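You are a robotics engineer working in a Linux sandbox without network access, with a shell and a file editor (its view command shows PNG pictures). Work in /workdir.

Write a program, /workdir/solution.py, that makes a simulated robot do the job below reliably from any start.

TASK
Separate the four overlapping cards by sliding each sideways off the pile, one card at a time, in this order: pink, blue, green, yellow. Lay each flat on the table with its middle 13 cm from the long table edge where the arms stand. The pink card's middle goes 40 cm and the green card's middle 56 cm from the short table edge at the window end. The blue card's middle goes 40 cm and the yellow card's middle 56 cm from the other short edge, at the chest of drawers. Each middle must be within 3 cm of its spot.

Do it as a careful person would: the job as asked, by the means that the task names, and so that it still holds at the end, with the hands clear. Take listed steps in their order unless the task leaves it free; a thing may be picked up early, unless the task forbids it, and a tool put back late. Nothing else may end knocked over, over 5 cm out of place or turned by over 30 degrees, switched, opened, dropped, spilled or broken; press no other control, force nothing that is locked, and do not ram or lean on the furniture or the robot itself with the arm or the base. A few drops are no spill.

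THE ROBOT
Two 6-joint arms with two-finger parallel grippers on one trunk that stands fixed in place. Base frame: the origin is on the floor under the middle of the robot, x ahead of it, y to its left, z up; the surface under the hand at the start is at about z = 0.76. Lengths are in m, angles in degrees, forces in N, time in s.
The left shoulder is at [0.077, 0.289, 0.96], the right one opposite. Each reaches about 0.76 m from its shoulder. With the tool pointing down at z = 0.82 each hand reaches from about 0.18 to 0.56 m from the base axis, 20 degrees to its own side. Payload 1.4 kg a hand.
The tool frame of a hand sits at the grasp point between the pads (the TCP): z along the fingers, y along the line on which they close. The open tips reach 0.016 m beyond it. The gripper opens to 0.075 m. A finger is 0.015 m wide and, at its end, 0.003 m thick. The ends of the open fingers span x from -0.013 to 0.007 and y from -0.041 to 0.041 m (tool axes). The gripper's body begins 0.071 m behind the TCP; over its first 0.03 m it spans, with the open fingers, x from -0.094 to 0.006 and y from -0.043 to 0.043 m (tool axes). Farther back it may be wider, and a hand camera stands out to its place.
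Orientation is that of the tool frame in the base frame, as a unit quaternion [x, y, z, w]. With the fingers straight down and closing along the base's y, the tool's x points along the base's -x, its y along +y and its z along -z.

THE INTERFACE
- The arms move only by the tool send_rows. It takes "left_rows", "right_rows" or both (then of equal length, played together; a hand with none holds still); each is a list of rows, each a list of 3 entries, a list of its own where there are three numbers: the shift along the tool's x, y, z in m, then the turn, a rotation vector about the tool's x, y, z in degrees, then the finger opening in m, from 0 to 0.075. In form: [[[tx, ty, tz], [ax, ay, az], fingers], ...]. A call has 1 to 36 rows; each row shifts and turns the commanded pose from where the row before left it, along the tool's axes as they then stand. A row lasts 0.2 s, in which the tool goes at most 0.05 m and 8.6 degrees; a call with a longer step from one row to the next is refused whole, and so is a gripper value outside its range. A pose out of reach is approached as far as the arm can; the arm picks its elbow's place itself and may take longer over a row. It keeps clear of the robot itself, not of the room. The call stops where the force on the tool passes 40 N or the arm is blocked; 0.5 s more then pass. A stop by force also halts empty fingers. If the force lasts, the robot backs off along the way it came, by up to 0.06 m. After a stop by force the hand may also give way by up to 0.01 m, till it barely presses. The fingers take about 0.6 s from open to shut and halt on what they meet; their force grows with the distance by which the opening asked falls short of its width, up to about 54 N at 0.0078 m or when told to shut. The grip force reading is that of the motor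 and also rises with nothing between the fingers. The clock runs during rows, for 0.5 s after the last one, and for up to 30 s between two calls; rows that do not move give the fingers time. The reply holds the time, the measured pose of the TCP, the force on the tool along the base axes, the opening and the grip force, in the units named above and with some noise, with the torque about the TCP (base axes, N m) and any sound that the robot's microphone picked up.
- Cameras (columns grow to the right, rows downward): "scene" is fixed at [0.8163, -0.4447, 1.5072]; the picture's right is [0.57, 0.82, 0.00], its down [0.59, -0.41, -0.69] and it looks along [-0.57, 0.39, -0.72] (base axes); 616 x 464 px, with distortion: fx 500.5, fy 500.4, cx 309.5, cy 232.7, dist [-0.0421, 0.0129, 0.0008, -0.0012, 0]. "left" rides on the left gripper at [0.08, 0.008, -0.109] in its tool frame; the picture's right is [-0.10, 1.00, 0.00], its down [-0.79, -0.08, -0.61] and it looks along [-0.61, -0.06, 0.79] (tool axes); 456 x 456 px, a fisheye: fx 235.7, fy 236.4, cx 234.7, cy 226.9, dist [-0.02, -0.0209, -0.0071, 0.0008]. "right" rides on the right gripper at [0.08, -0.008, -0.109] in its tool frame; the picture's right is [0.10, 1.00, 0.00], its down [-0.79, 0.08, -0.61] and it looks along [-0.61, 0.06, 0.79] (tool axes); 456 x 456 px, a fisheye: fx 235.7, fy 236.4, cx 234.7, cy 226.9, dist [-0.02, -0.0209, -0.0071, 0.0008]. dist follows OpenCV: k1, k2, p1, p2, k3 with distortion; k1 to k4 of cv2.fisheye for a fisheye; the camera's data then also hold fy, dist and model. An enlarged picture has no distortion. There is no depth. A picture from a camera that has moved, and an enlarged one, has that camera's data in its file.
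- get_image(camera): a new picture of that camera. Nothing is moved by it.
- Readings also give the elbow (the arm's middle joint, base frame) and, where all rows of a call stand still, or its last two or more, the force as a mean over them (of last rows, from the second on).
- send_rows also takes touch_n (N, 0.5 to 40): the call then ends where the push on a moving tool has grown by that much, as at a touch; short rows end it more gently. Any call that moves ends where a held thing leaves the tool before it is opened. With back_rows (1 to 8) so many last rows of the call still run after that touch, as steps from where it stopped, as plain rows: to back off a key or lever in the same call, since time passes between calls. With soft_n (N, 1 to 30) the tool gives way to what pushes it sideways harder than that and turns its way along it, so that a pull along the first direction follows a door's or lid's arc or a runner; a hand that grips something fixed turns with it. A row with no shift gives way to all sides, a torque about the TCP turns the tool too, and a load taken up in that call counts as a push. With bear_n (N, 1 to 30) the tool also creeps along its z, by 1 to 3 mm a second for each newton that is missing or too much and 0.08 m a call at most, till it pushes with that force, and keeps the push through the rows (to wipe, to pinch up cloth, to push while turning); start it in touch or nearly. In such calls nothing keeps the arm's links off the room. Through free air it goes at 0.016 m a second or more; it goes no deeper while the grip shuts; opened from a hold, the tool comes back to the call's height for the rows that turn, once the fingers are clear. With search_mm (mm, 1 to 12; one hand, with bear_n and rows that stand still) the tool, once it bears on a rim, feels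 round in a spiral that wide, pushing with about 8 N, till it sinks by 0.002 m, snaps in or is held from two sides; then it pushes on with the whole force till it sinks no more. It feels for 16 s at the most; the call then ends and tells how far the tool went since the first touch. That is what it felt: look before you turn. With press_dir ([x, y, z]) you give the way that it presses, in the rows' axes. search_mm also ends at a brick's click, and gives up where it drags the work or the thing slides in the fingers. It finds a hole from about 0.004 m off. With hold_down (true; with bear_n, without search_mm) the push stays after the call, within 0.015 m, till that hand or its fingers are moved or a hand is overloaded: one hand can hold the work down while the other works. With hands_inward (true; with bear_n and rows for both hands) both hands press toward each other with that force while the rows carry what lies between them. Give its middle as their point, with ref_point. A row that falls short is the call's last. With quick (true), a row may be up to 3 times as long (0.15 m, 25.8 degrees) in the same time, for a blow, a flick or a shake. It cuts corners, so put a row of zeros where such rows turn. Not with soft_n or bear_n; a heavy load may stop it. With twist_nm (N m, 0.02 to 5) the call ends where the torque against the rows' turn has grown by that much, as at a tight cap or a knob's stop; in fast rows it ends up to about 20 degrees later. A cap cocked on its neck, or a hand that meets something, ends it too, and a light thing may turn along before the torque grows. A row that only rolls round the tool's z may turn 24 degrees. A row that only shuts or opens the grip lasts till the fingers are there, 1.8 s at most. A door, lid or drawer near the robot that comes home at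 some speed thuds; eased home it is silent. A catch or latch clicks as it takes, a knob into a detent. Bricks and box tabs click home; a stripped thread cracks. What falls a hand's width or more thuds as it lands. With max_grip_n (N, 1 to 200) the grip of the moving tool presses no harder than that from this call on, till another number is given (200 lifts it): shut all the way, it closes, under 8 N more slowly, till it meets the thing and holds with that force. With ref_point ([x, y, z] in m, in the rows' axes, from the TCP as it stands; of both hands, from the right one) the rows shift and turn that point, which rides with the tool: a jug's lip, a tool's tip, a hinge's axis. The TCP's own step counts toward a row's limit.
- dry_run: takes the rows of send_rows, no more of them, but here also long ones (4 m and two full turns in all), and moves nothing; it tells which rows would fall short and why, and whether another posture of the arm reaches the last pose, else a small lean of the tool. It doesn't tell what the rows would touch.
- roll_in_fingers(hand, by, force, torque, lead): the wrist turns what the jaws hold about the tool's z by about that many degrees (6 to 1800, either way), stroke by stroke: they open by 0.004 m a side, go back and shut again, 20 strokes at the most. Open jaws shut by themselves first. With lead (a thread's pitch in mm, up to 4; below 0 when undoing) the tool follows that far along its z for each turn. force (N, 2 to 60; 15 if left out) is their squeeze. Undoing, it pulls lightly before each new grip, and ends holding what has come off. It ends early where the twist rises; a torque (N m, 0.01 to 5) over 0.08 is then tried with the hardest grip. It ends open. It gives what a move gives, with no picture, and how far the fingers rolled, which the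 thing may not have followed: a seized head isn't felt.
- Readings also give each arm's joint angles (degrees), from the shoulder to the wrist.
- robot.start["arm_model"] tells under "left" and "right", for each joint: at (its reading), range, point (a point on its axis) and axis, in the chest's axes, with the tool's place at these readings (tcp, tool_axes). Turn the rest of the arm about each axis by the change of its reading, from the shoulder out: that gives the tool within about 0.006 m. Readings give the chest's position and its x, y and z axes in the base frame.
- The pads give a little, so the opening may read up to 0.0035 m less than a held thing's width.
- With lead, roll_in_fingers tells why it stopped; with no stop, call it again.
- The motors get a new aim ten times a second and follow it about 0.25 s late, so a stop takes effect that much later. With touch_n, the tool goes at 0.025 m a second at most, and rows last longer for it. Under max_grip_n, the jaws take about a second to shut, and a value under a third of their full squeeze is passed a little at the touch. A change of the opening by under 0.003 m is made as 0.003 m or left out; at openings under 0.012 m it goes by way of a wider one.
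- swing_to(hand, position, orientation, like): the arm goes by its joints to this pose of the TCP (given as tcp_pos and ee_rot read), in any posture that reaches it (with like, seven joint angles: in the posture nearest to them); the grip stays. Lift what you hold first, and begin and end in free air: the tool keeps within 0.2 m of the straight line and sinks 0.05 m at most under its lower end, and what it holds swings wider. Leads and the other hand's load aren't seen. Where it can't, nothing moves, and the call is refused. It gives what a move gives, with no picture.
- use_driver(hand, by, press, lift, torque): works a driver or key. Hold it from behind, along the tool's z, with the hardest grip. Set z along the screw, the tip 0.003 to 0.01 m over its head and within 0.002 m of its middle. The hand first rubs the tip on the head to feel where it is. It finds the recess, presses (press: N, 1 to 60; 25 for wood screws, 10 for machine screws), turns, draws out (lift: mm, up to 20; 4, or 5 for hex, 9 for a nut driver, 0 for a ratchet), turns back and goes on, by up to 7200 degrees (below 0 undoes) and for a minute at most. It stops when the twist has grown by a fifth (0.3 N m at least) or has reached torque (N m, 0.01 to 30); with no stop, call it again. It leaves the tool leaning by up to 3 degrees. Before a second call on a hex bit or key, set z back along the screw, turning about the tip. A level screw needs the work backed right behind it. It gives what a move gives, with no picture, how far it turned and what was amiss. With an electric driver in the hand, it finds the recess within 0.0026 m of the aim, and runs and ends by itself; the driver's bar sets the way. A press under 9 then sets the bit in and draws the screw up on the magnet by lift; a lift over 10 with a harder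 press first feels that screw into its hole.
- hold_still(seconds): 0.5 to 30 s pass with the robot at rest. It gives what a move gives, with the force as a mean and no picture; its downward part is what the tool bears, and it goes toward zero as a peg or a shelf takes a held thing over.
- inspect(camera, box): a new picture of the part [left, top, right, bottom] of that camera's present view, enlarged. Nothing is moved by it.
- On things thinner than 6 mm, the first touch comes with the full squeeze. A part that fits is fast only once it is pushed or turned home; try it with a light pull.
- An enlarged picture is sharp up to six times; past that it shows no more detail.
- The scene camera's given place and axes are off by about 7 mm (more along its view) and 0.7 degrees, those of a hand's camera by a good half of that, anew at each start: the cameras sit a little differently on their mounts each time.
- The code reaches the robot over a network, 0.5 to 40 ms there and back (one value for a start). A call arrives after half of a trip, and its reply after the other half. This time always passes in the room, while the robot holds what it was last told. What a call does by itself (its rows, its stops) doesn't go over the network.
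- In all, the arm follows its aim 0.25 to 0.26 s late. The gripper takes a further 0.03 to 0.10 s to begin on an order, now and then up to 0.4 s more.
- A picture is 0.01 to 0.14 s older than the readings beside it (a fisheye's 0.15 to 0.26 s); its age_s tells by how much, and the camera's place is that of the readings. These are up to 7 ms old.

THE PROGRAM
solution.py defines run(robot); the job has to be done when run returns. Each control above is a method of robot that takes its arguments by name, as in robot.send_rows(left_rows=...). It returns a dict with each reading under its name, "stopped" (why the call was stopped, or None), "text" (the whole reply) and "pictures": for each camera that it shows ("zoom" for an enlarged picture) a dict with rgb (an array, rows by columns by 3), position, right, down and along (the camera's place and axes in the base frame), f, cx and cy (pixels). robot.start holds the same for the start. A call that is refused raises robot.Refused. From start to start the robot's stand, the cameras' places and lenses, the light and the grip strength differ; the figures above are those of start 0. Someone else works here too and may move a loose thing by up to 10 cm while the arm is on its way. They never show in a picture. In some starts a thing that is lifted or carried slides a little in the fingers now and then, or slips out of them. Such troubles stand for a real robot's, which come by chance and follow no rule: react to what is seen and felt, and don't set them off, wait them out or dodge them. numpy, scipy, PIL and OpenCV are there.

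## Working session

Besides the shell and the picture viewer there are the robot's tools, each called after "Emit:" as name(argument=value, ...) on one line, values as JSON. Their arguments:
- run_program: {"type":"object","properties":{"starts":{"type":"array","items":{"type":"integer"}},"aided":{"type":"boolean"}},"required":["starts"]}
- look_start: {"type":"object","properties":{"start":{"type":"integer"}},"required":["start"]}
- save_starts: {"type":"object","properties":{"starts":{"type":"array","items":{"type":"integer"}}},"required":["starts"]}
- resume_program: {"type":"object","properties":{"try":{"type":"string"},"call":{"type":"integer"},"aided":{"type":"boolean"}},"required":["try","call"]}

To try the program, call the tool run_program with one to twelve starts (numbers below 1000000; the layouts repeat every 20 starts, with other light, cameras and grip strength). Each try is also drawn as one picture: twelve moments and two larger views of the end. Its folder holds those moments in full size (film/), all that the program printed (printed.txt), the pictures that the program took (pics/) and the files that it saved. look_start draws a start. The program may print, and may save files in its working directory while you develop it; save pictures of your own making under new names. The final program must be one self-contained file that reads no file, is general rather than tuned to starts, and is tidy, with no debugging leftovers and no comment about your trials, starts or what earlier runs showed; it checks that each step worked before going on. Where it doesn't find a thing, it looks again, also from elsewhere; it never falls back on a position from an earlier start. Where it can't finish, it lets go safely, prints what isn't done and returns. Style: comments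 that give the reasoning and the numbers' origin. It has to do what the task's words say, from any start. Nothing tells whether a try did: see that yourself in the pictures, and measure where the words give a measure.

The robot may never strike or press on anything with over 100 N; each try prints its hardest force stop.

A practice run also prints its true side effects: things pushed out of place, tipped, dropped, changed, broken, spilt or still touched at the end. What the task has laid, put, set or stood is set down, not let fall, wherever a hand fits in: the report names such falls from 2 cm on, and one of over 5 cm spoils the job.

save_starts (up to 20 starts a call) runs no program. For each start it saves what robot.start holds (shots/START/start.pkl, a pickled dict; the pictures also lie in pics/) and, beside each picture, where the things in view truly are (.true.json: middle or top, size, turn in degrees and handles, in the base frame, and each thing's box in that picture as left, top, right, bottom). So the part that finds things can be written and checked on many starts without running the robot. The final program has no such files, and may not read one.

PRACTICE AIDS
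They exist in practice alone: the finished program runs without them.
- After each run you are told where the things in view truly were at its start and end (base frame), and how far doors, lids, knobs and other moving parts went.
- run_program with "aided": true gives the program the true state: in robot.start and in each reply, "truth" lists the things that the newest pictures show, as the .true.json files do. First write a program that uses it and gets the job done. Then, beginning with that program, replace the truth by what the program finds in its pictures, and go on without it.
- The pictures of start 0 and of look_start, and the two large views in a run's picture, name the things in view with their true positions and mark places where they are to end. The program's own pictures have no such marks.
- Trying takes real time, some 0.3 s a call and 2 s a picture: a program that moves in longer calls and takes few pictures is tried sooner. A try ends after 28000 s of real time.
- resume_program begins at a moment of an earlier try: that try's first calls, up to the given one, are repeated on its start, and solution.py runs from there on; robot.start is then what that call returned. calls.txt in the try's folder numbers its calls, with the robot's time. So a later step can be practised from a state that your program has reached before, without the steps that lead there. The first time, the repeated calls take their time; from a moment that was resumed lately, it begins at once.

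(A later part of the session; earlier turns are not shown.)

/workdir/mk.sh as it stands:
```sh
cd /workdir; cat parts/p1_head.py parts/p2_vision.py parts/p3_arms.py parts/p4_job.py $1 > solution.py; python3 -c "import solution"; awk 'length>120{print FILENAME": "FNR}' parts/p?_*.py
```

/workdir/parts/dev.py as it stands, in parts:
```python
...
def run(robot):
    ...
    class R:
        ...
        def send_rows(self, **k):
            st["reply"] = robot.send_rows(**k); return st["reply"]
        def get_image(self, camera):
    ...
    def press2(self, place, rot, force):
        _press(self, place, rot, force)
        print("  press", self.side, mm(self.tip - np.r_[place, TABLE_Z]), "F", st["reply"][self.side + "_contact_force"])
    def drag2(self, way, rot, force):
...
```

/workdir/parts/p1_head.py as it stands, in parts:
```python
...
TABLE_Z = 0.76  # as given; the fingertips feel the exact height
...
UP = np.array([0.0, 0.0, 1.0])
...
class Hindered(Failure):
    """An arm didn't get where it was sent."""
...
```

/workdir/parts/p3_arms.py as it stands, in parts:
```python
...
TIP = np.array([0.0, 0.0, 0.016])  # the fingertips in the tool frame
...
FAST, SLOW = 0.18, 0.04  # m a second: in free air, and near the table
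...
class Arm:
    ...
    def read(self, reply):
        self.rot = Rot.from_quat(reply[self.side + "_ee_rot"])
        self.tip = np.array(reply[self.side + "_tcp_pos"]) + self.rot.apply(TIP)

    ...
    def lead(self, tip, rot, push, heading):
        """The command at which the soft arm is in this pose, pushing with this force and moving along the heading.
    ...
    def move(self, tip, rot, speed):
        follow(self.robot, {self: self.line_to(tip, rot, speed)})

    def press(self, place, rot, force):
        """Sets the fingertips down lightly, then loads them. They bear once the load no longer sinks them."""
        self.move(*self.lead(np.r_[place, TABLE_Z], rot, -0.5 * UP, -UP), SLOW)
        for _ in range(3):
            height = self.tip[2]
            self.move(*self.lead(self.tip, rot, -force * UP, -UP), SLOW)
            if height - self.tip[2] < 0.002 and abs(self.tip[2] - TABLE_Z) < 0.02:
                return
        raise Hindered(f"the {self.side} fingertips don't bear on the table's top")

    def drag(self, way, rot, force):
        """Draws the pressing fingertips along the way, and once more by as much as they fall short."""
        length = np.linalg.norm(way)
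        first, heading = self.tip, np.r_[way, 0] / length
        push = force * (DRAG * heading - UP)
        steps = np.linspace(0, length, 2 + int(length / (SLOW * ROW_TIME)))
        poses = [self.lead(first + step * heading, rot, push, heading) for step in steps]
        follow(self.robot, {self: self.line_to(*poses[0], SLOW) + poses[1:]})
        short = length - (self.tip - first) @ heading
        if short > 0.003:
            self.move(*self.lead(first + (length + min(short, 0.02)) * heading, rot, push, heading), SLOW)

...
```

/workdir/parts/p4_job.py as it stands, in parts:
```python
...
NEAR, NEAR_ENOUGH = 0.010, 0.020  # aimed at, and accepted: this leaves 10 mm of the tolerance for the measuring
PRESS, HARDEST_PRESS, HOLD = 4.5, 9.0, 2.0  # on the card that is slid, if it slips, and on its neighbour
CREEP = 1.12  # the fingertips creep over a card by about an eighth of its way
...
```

Emit:
run_program(starts=[6,7,2], aided=true)

```text
start 6: the program ran to its end; ended at 196 s after 108 calls; force stops 0; side effects: none; picture: runs/010_start6/film.png
truly, at the start (base frame, m): blank card middle [0.39, 0.18, 0.76], turned -90.0 degrees; front table strip top [0.395, 0.05, 0.76], turned -90.0 degrees; blank card middle [0.39, -0.075, 0.761], turned -90.0 degrees; blank card middle [0.41, 0.095, 0.761], turned -90.0 degrees; blank card middle [0.41, 0.01, 0.761], turned -90.0 degrees; label strip middle [0.542, -0.387, 0.76], its own corners [[0.545, -0.35, 0.761], [0.53, -0.422, 0.761], [0.539, -0.424, 0.761], [0.554, -0.352, 0.761]], 100% lying open; blending brush middle [0.675, -0.129, 0.772], turned 9.0 degrees; blending brush middle [0.678, -0.194, 0.772], turned -1.0 degrees; blending brush middle [0.676, -0.223, 0.772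], turned 1.0 degrees; blending brush middle [0.687, -0.16, 0.772], turned -5.0 degrees; label strip middle [0.574, -0.402, 0.761], its own corners [[0.565, -0.368, 0.762], [0.574, -0.437, 0.762], [0.583, -0.436, 0.762], [0.574, -0.367, 0.762]], 100% lying open; blending brush middle [0.679, -0.253, 0.772], turned 5.0 degrees; label strip middle [0.602, -0.391, 0.761], its own corners [[0.603, -0.356, 0.762], [0.592, -0.425, 0.763], [0.601, -0.426, 0.763], [0.612, -0.357, 0.762]], 100% lying open; blending brush middle [0.672, -0.279, 0.772], turned 4.0 degrees; blending brush middle [0.694, -0.303, 0.772], turned 7.0 degrees; label strip middle [0.63, -0.413, 0.76], its own corners [[0.616, -0.378, 0.761], [0.635, -0.451, 0.761], [0.643, -0.448, 0.761], [0.625, -0.376, 0.761]], 100% lying open
truly, at the end (base frame, m): blank card middle [0.397, 0.431, 0.76], turned -90.0 degrees; front table strip top [0.395, 0.05, 0.76], turned -90.0 degrees; blank card middle [0.392, -0.328, 0.76], turned -91.0 degrees; blank card middle [0.395, 0.269, 0.76], turned -87.0 degrees; blank card middle [0.391, -0.169, 0.76], turned -90.0 degrees; label strip middle [0.542, -0.387, 0.76], its own corners [[0.545, -0.35, 0.761], [0.53, -0.422, 0.761], [0.539, -0.424, 0.761], [0.554, -0.352, 0.761]], 100% lying open; label strip middle [0.574, -0.402, 0.761], its own corners [[0.565, -0.368, 0.762], [0.574, -0.437, 0.762], [0.583, -0.436, 0.762], [0.574, -0.367, 0.762]], 100% lying open; label strip middle [0.602, -0.391, 0.761], its own corners [[0.603, -0.356, 0.762], [0.592, -0.425, 0.763], [0.601, -0.426, 0.763], [0.612, -0.357, 0.762]], 100% lying open; adhesive clip middle [0.581, -0.548, 0.765], turned -10.0 degrees; label strip middle [0.63, -0.413, 0.76], its own corners [[0.616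, -0.378, 0.761], [0.635, -0.451, 0.761], [0.643, -0.448, 0.761], [0.625, -0.376, 0.761]], 100% lying open; adhesive clip middle [0.607, -0.518, 0.765], turned -78.0 degrees; clip tray middle [0.595, -0.55, 0.768], turned -90.0 degrees; adhesive clip middle [0.612, -0.551, 0.765], turned 5.0 degrees; label strip middle [0.662, -0.406, 0.761], its own corners [[0.641, -0.375, 0.761], [0.675, -0.442, 0.761], [0.683, -0.437, 0.761], [0.649, -0.371, 0.761]], 100% lying open; blank card middle [0.65, 0.565, 0.76], turned -86.0 degrees; adhesive clip middle [0.606, -0.58, 0.765], turned -110.0 degrees
truly, parts that move: loose clip tongue turns from 0 (shut) to 28 (open) degrees: -0 at the start, -0 to -0 on the way, -0 at the end; loose clip tongue turns from 0 (shut) to 28 (open) degrees: -0 at the start, -0 to -0 on the way, -0 at the end; loose clip tongue turns from 0 (shut) to 28 (open) degrees: -0 at the start, -0 to -0 on the way, -0 at the end; loose clip tongue turns from 0 (shut) to 28 (open) degrees: -0 at the start, -0 to -0 on the way, -0 at the end
Done: the pink card is 0.3 cm from its spot.
Done: the blue card is 0.3 cm from its spot.
Done: the green card is 0.1 cm from its spot.
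Done: the yellow card is 0.4 cm from its spot.
TRUE ERR p 2 1|b -3 2|g 0 -1|y -4 1

start 7: the program ran to its end; ended at 232 s after 120 calls; force stops 0; side effects: none; picture: runs/010_start7/film.png
truly, at the start (base frame, m): blank card middle [0.49, 0.08, 0.76], turned -90.0 degrees; front table strip top [0.495, -0.05, 0.76], turned -90.0 degrees; blank card middle [0.49, -0.175, 0.761], turned -90.0 degrees; blank card middle [0.51, -0.005, 0.761], turned -90.0 degrees; blank card middle [0.51, -0.09, 0.761], turned -90.0 degrees
truly, at the end (base frame, m): blank card middle [0.493, 0.327, 0.76], turned -87.0 degrees; front table strip top [0.495, -0.05, 0.76], turned -90.0 degrees; blank card middle [0.493, -0.421, 0.76], turned -94.0 degrees; blank card middle [0.493, 0.17, 0.76], turned -90.0 degrees; blank card middle [0.499, -0.271, 0.76], turned -92.0 degrees; label strip middle [0.642, -0.487, 0.76], its own corners [[0.645, -0.451, 0.761], [0.63, -0.522, 0.761], [0.639, -0.524, 0.761], [0.654, -0.452, 0.761]], 100% lying open; label strip middle [0.674, -0.502, 0.761], its own corners [[0.665, -0.468, 0.762], [0.674, -0.537, 0.762], [0.683, -0.536, 0.762], [0.674, -0.467, 0.762]], 100% lying open; label strip middle [0.702, -0.491, 0.761], its own corners [[0.703, -0.456, 0.762], [0.692, -0.525, 0.763], [0.701, -0.526, 0.763], [0.712, -0.457, 0.762]], 100% lying open; adhesive clip middle [0.681, -0.648, 0.765], turned -10.0 degrees; blank card middle [0.75, 0.465, 0.76], turned -86.0 degrees; label strip middle [0.73, -0.513, 0.76], its own corners [[0.716, -0.478, 0.761], [0.735, -0.551, 0.761], [0.743, -0.548, 0.761], [0.725, -0.476, 0.761]], 100% lying open; clip tray middle [0.695, -0.65, 0.768], turned -90.0 degrees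; label strip middle [0.762, -0.506, 0.761], its own corners [[0.741, -0.475, 0.761], [0.775, -0.542, 0.761], [0.783, -0.537, 0.761], [0.749, -0.471, 0.761]], 100% lying open; blank card middle [0.74, 0.615, 0.76], turned -97.0 degrees
truly, parts that move: first lower clip tongue turns from 0 (shut) to 28 (open) degrees: -0 at the start, -0 to -0 on the way, -0 at the end; loose clip tongue turns from 0 (shut) to 28 (open) degrees: -0 at the start, -0 to -0 on the way, -0 at the end; loose clip tongue turns from 0 (shut) to 28 (open) degrees: -0 at the start, -0 to -0 on the way, -0 at the end; loose clip tongue turns from 0 (shut) to 28 (open) degrees: -0 at the start, -0 to -0 on the way, -0 at the end; loose clip tongue turns from 0 (shut) to 28 (open) degrees: -0 at the start, -0 to -0 on the way, -0 at the end
Done: the pink card is 0.5 cm from its spot.
Done: the blue card is 0.9 cm from its spot.
Done: the green card is 0.2 cm from its spot.
Done: the yellow card is 0.3 cm from its spot.
TRUE ERR p -2 -3|b -2 9|g -2 0|y 4 -1

start 2: the program ran to its end; ended at 195 s after 108 calls; force stops 0; side effects: none; picture: runs/010_start2/film.png
truly, at the start (base frame, m): blank card middle [0.34, 0.13, 0.76], turned -90.0 degrees; front table strip top [0.345, 0.0, 0.76], turned -90.0 degrees; blank card middle [0.34, -0.125, 0.761], turned -90.0 degrees; blank card middle [0.36, 0.045, 0.761], turned -90.0 degrees; blank card middle [0.36, -0.04, 0.761], turned -90.0 degrees; blending brush middle [0.625, -0.179, 0.772], turned 9.0 degrees; label strip middle [0.492, -0.437, 0.76], its own corners [[0.495, -0.4, 0.761], [0.48, -0.472, 0.761], [0.489, -0.474, 0.761], [0.504, -0.402, 0.761]], 100% lying open; first lower clip tongue middle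 [0.704, 0.134, 0.776], turned to -0.0 degrees (shut 0.0, open 28.0); blending brush middle [0.628, -0.244, 0.772], turned -1.0 degrees; second lower clip tongue middle [0.705, 0.095, 0.776], turned to -0.0 degrees (shut 0.0, open 28.0); blending brush middle [0.637, -0.21, 0.772], turned -5.0 degrees; third lower clip tongue middle [0.705, 0.055, 0.776], turned to -0.0 degrees (shut 0.0, open 28.0); blending brush middle [0.626, -0.273, 0.772], turned 1.0 degrees; blending brush middle [0.666, 0.276, 0.772], turned -11.0 degrees
truly, at the end (base frame, m): blank card middle [0.346, 0.381, 0.76], turned -90.0 degrees; front table strip top [0.345, 0.0, 0.76], turned -90.0 degrees; blank card middle [0.346, -0.378, 0.76], turned -91.0 degrees; blank card middle [0.342, 0.222, 0.76], turned -88.0 degrees; blank card middle [0.337, -0.219, 0.76], turned -90.0 degrees; label strip middle [0.492, -0.437, 0.76], its own corners [[0.495, -0.4, 0.761], [0.48, -0.472, 0.761], [0.489, -0.474, 0.761], [0.504, -0.402, 0.761]], 100% lying open; label strip middle [0.524, -0.452, 0.761], its own corners [[0.515, -0.418, 0.762], [0.524, -0.487, 0.762], [0.533, -0.486, 0.762], [0.524, -0.417, 0.762]], 100% lying open; label strip middle [0.552, -0.441, 0.761], its own corners [[0.553, -0.406, 0.762], [0.542, -0.475, 0.763], [0.551, -0.476, 0.763], [0.562, -0.407, 0.762]], 100% lying open; adhesive clip middle [0.531, -0.598, 0.765], turned -10.0 degrees; label strip middle [0.58, -0.463, 0.76], its own corners [[0.567, -0.428, 0.761], [0.585, -0.5, 0.761], [0.593, -0.498, 0.761], [0.575, -0.426, 0.761]], 100% lying open; adhesive clip middle [0.557, -0.568, 0.765], turned -78.0 degrees; clip tray middle [0.545, -0.6, 0.768], turned -90.0 degrees; adhesive clip middle [0.562, -0.601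, 0.765], turned 5.0 degrees; label strip middle [0.612, -0.456, 0.761], its own corners [[0.591, -0.425, 0.761], [0.625, -0.491, 0.761], [0.633, -0.487, 0.761], [0.599, -0.421, 0.761]], 100% lying open; blank card middle [0.6, 0.515, 0.76], turned -86.0 degrees; blending brush middle [0.622, -0.329, 0.772], turned 4.0 degrees
truly, parts that move: first lower clip tongue turns from 0 (shut) to 28 (open) degrees: -0 at the start, -0 to -0 on the way, -0 at the end; second lower clip tongue turns from 0 (shut) to 28 (open) degrees: -0 at the start, -0 to -0 on the way, -0 at the end; third lower clip tongue turns from 0 (shut) to 28 (open) degrees: -0 at the start, -0 to -0 on the way, -0 at the end; fourth lower clip tongue turns from 0 (shut) to 28 (open) degrees: -0 at the start, -0 to -0 on the way, -0 at the end; fifth lower clip tongue turns from 0 (shut) to 28 (open) degrees: -0 at the start, -0 to -0 on the way, -0 at the end; sixth lower clip tongue turns from 0 (shut) to 28 (open) degrees: -0 at the start, -0 to -0 on the way, -0 at the end; loose clip tongue turns from 0 (shut) to 28 (open) degrees: -0 at the start, -0 to -0 on the way, -0 at the end; loose clip tongue turns from 0 (shut) to 28 (open) degrees: -0 at the start, -0 to -0 on the way, -0 at the end
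Done: the pink card is 0.1 cm from its spot.
Done: the blue card is 0.1 cm from its spot.
Done: the green card is 0.3 cm from its spot.
Done: the yellow card is 0.8 cm from its spot.
TRUE ERR p 1 1|b 1 2|g -3 2|y -8 1
```

```bash
cd /workdir; cat runs/010_start7/dev.txt | cut -c1-130; grep -h "press\|drag" runs/010_start2/dev.txt; grep -h hover runs/010_start[26]/dev.txt | sed 's/.*abs//'
```

```text
first 2.6s len 1550 rel p 0 2|b 0 -8|g 0 2|y 0 -8  abs -1 -6|-4 -6|-2 -6|-3 -5
first 2.7s len 1557 rel p -1 3|b -1 -1|g -1 3|y -1 0  abs 2 -2|0 -3|1 -2|1 -2
look 2.7s len 1558 rel p -1 2|b -1 -1|g -1 2|y -1 0  abs 2 -2|0 -3|1 -2|0 -2
hover 2.4s len 1557 rel p -1 3|b -1 -1|g -1 2|y -1 0  abs 4 -2|2 -3|3 -2|2 -2
  press right -1 0 7 F [-2.8, -1.2, 5.0]
  press left -2 0 2 F [1.0, -1.0, 7.8]
  drag 2 70 tiperr 0 4 0 F [3.6, -3.2, 3.8] cards p 0 68 0°
look 3.2s len 1560 rel p 0 1|b -1 1|g -1 1|y -1 2  abs 3 -3|0 -3|1 -2|0 -2
hover 3.0s len 1557 rel p 0 3|b -1 1|g -1 4|y -1 2  abs 5 -1|2 0|3 -1|2 0
  press left -3 3 2 F [2.7, -0.9, 9.1]
  drag 8 180 tiperr -2 7 -1 F [-4.8, -1.8, 5.3] cards p 4 178 3°
look 3.0s len 1561 rel p -1 -1|b -1 0|g -1 0|y -1 1  abs 4 -3|0 -3|1 -3|0 -2
hover 2.6s len 1557 rel p -1 -1|b -1 -2|g -1 0|y -1 -1  abs 5 -6|1 -4|2 -5|2 -4
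  press left 9 -4 12 F [-6.6, 4.6, 3.4]
  press right -3 1 1 F [2.4, 0.3, 8.3]
  drag 1 -70 tiperr -4 -4 0 F [-1.9, 1.8, 3.6] cards b -3 -67 -2°
look 3.6s len 1562 rel p 0 -2|b -1 0|g -1 -2|y -1 1  abs 4 -3|-1 -3|1 -4|0 -3
hover 2.9s len 1557 rel p -1 -2|b 0 -3|g -1 0|y -1 -2  abs 5 -7|0 -5|2 -5|2 -4
  press right -2 -3 0 F [0.4, -0.3, 7.6]
  drag -1 -180 tiperr -3 -2 0 F [-5.2, 3.9, 5.4] cards b -2 -171 -4°
look 3.6s len 1559 rel p -1 0|b -1 -2|g -1 0|y -1 -1  abs 4 -3|-2 -4|1 -3|0 -3
hover 1.9s len 1557 rel p -1 -7|b -1 -7|g -1 -5|y -1 -7  abs 6 -11|0 -9|3 -10|3 -8
  press right -1 0 2 F [0.7, -0.1, 3.8]
  press left -3 1 7 F [-3.7, 2.7, 8.2]
  drag -8 70 tiperr 2 3 0 F [5.0, -4.0, 4.2] cards g -8 69 -1°
look 4.1s len 1561 rel p 0 -1|b -1 -2|g -1 -2|y -1 -1  abs 4 -3|-2 -5|2 -3|1 -3
hover 2.1s len 1557 rel p -1 -4|b -1 -7|g -1 -3|y -1 -6  abs 7 -8|0 -8|4 -8|3 -7
  press left -4 1 4 F [4.7, -2.4, 9.3]
  drag -14 113 tiperr -1 3 -1 F [4.3, -2.2, 4.6] cards g -18 111 0°
look 4.2s len 1561 rel p -1 0|b -1 -1|g 0 1|y -1 1  abs 4 -2|-2 -4|3 -1|0 -3
hover 3.2s len 1557 rel p -1 5|b -1 1|g -1 6|y -1 2  abs 6 0|-1 -1|4 1|2 0
  press right -2 3 4 F [-5.3, -2.7, 7.6]
  drag -24 -173 tiperr -7 -5 -1 F [1.3, 2.2, 3.1] cards y -33 -168 -2°
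look 4.1s len 1562 rel p -1 0|b -1 1|g 0 1|y 0 2  abs 4 -2|-2 -4|3 -1|-1 -3
hover 3.1s len 1557 rel p -1 1|b -1 -3|g -1 2|y 0 -2  abs 5 -4|-1 -5|4 -3|1 -4
  press right -4 -1 1 F [3.1, 0.1, 6.2]
  drag 10 -6 tiperr 4 -3 1 F [-5.6, 1.7, 4.4] cards y 13 -5 -2°
look 4.0s len 1563 rel p 0 -1|b -1 0|g 0 0|y -1 1  abs 5 -2|-2 -4|3 -2|-1 -4
  press right -2 -4 3 F [0.1, -1.5, 7.1]
  press left -5 1 0 F [2.3, 0.4, 9.6]
  drag 1 70 tiperr -1 3 0 F [2.8, -3.2, 2.1] cards p -1 62 -3°
  press left -3 2 0 F [-0.2, 0.9, 10.5]
  drag 6 187 tiperr 1 4 1 F [-1.9, -3.1, 4.6] cards p 7 188 0°
  press left -3 2 2 F [1.3, 0.0, 6.7]
  press right -3 -2 1 F [1.4, -0.1, 11.4]
  drag 2 -70 tiperr -2 -1 0 F [2.7, 3.8, 3.8] cards b -1 -68 2°
  press right -3 -2 0 F [1.2, 0.1, 10.1]
  drag 7 -190 tiperr -1 -2 1 F [-2.9, 4.1, 4.3] cards b 7 -185 -1°
  press right -3 -3 1 F [3.0, -0.3, 6.8]
  press left -2 2 1 F [3.0, -1.8, 9.4]
  drag -6 70 tiperr -1 4 0 F [2.9, -3.3, 2.7] cards g -8 69 -2°
  press left -3 1 0 F [0.3, -0.3, 10.0]
  drag -7 105 tiperr -2 2 0 F [3.1, -3.7, 3.0] cards g -10 106 2°
  press right -3 -2 2 F [1.5, 0.7, 8.8]
  drag -14 -180 tiperr -6 -4 -1 F [2.6, 2.1, 2.4] cards y -23 -180 0°
 -2 -7|-1 -7|-2 -6|-1 -6
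 -2 -4|-1 -5|-2 -5|-1 -4
 -3 -2|-1 -1|-3 -1|-2 0
 -3 -1|-2 0|-2 -1|-2 0
 -3 -11|0 -9|-2 -10|-2 -8
 -2 -4|0 -5|-1 -4|-1 -5
 -3 2|-1 1|-2 3|-2 1
 -1 -8|0 -8|-1 -8|0 -8
 -1 -6|0 -4|-1 -5|-1 -4
 -1 -5|0 -4|-1 -4|0 -3
 -1 -4|0 -3|-1 -3|0 -3
 -2 -14|2 -11|-1 -12|0 -11
 -1 -12|2 -11|-1 -12|0 -12
 -1 -11|2 -10|-1 -11|0 -11
```

View /workdir/runs/010_start7/film.png

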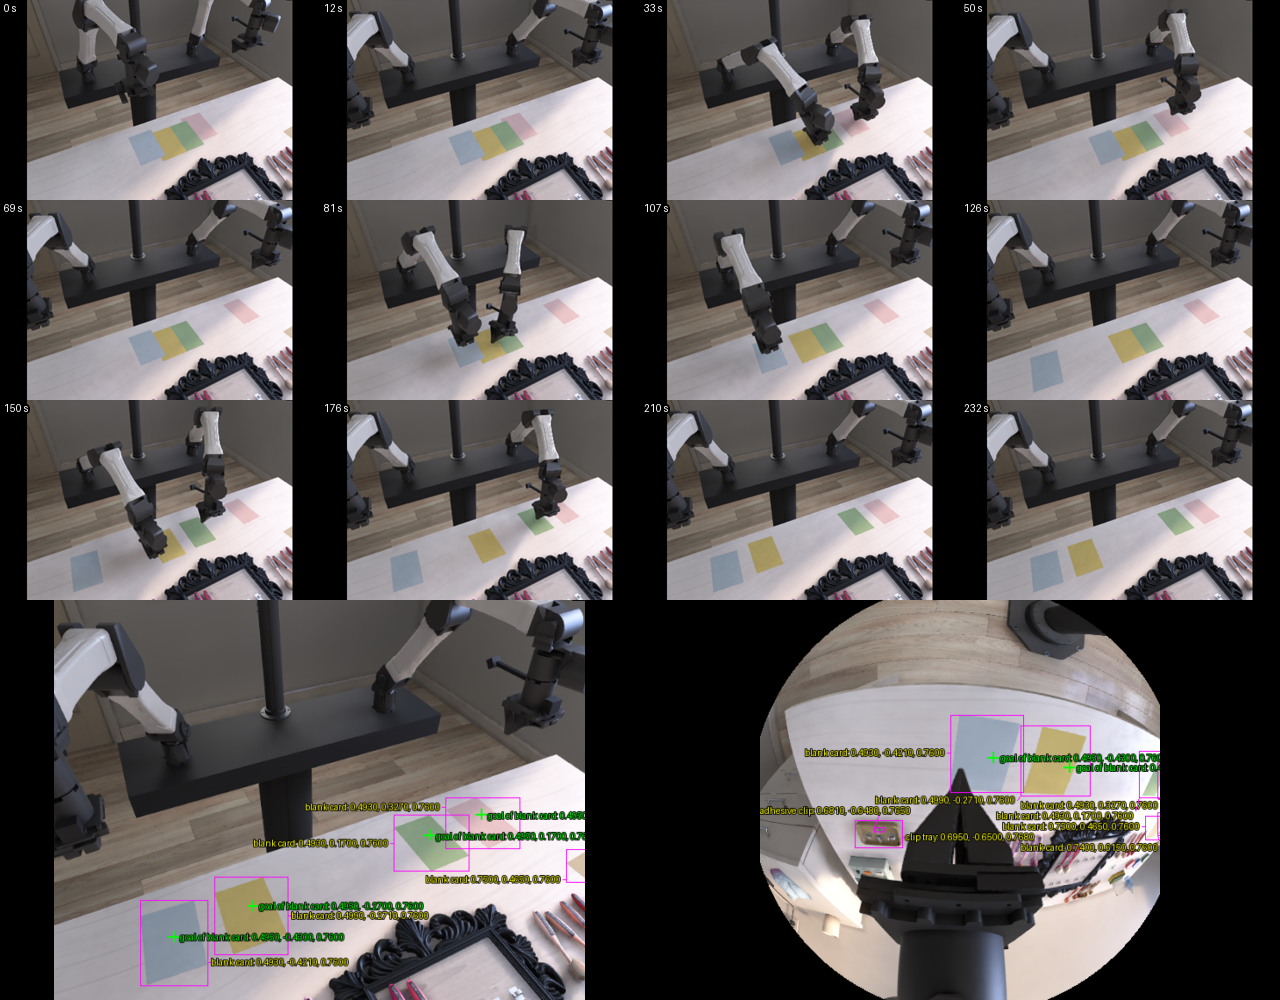

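```bash
cd /workdir && python3 - <<'E'
s=open('parts/p3_arms.py').read()
def rep(a,b):
    global s
    assert s.count(a)==1,a
    s=s.replace(a,b)
i,j=s.index('    def press('),s.index('    def drag(')
s=s[:i]+'''    def press(self, place, rot, force):
        """Sets the fingertips down lightly, then loads them. They bear once the load no longer sinks them.

        The force reading can't tell this: the joints' friction in it is larger than the push."""
        target = np.r_[place, TABLE_Z]
        self.move(*self.lead(target, rot, np.zeros(3), -UP), SLOW)
        while target[2] > TABLE_Z - 0.04:  # the soft arm hangs or trails by less than that
            height = self.tip[2]
            self.move(*self.lead(target, rot, -force * UP, -UP), SLOW)
            sunk = height - self.tip[2]
            if sunk < 0.0015:
                break
            target[2] -= sunk
        if abs(self.tip[2] - TABLE_Z) > 0.02:
            raise Hindered(f"the {self.side} fingertips don't bear on the table's top")

'''+s[j:]
open('parts/p3_arms.py','w').write(s)
s=open('parts/p4_job.py').read()
rep("4.5, 9.0, 2.0","4.5, 9.0, 2.5")
open('parts/p4_job.py','w').write(s)
s=open('parts/dev.py').read()
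rep('''st["reply"] = robot.send_rows(**k); return st["reply"]''','''st["reply"] = r = robot.send_rows(**k); sd = list(k)[0][:-5]; st.setdefault("z", []).append(r[sd + "_tcp_pos"][2] + Rot.from_quat(r[sd + "_ee_rot"]).apply(TIP)[2] - TABLE_Z); return r''')
rep('''        _press(self, place, rot, force)
        print("  press", self.side, mm(self.tip - np.r_[place, TABLE_Z]),''','''        st["z"] = []; _press(self, place, rot, force)
        print("  press", self.side, force, mm(self.tip[:2] - place), "z", mm(st["z"]),''')
open('parts/dev.py','w').write(s)
E
sh mk.sh parts/dev.py
```

```text
(no output)
```

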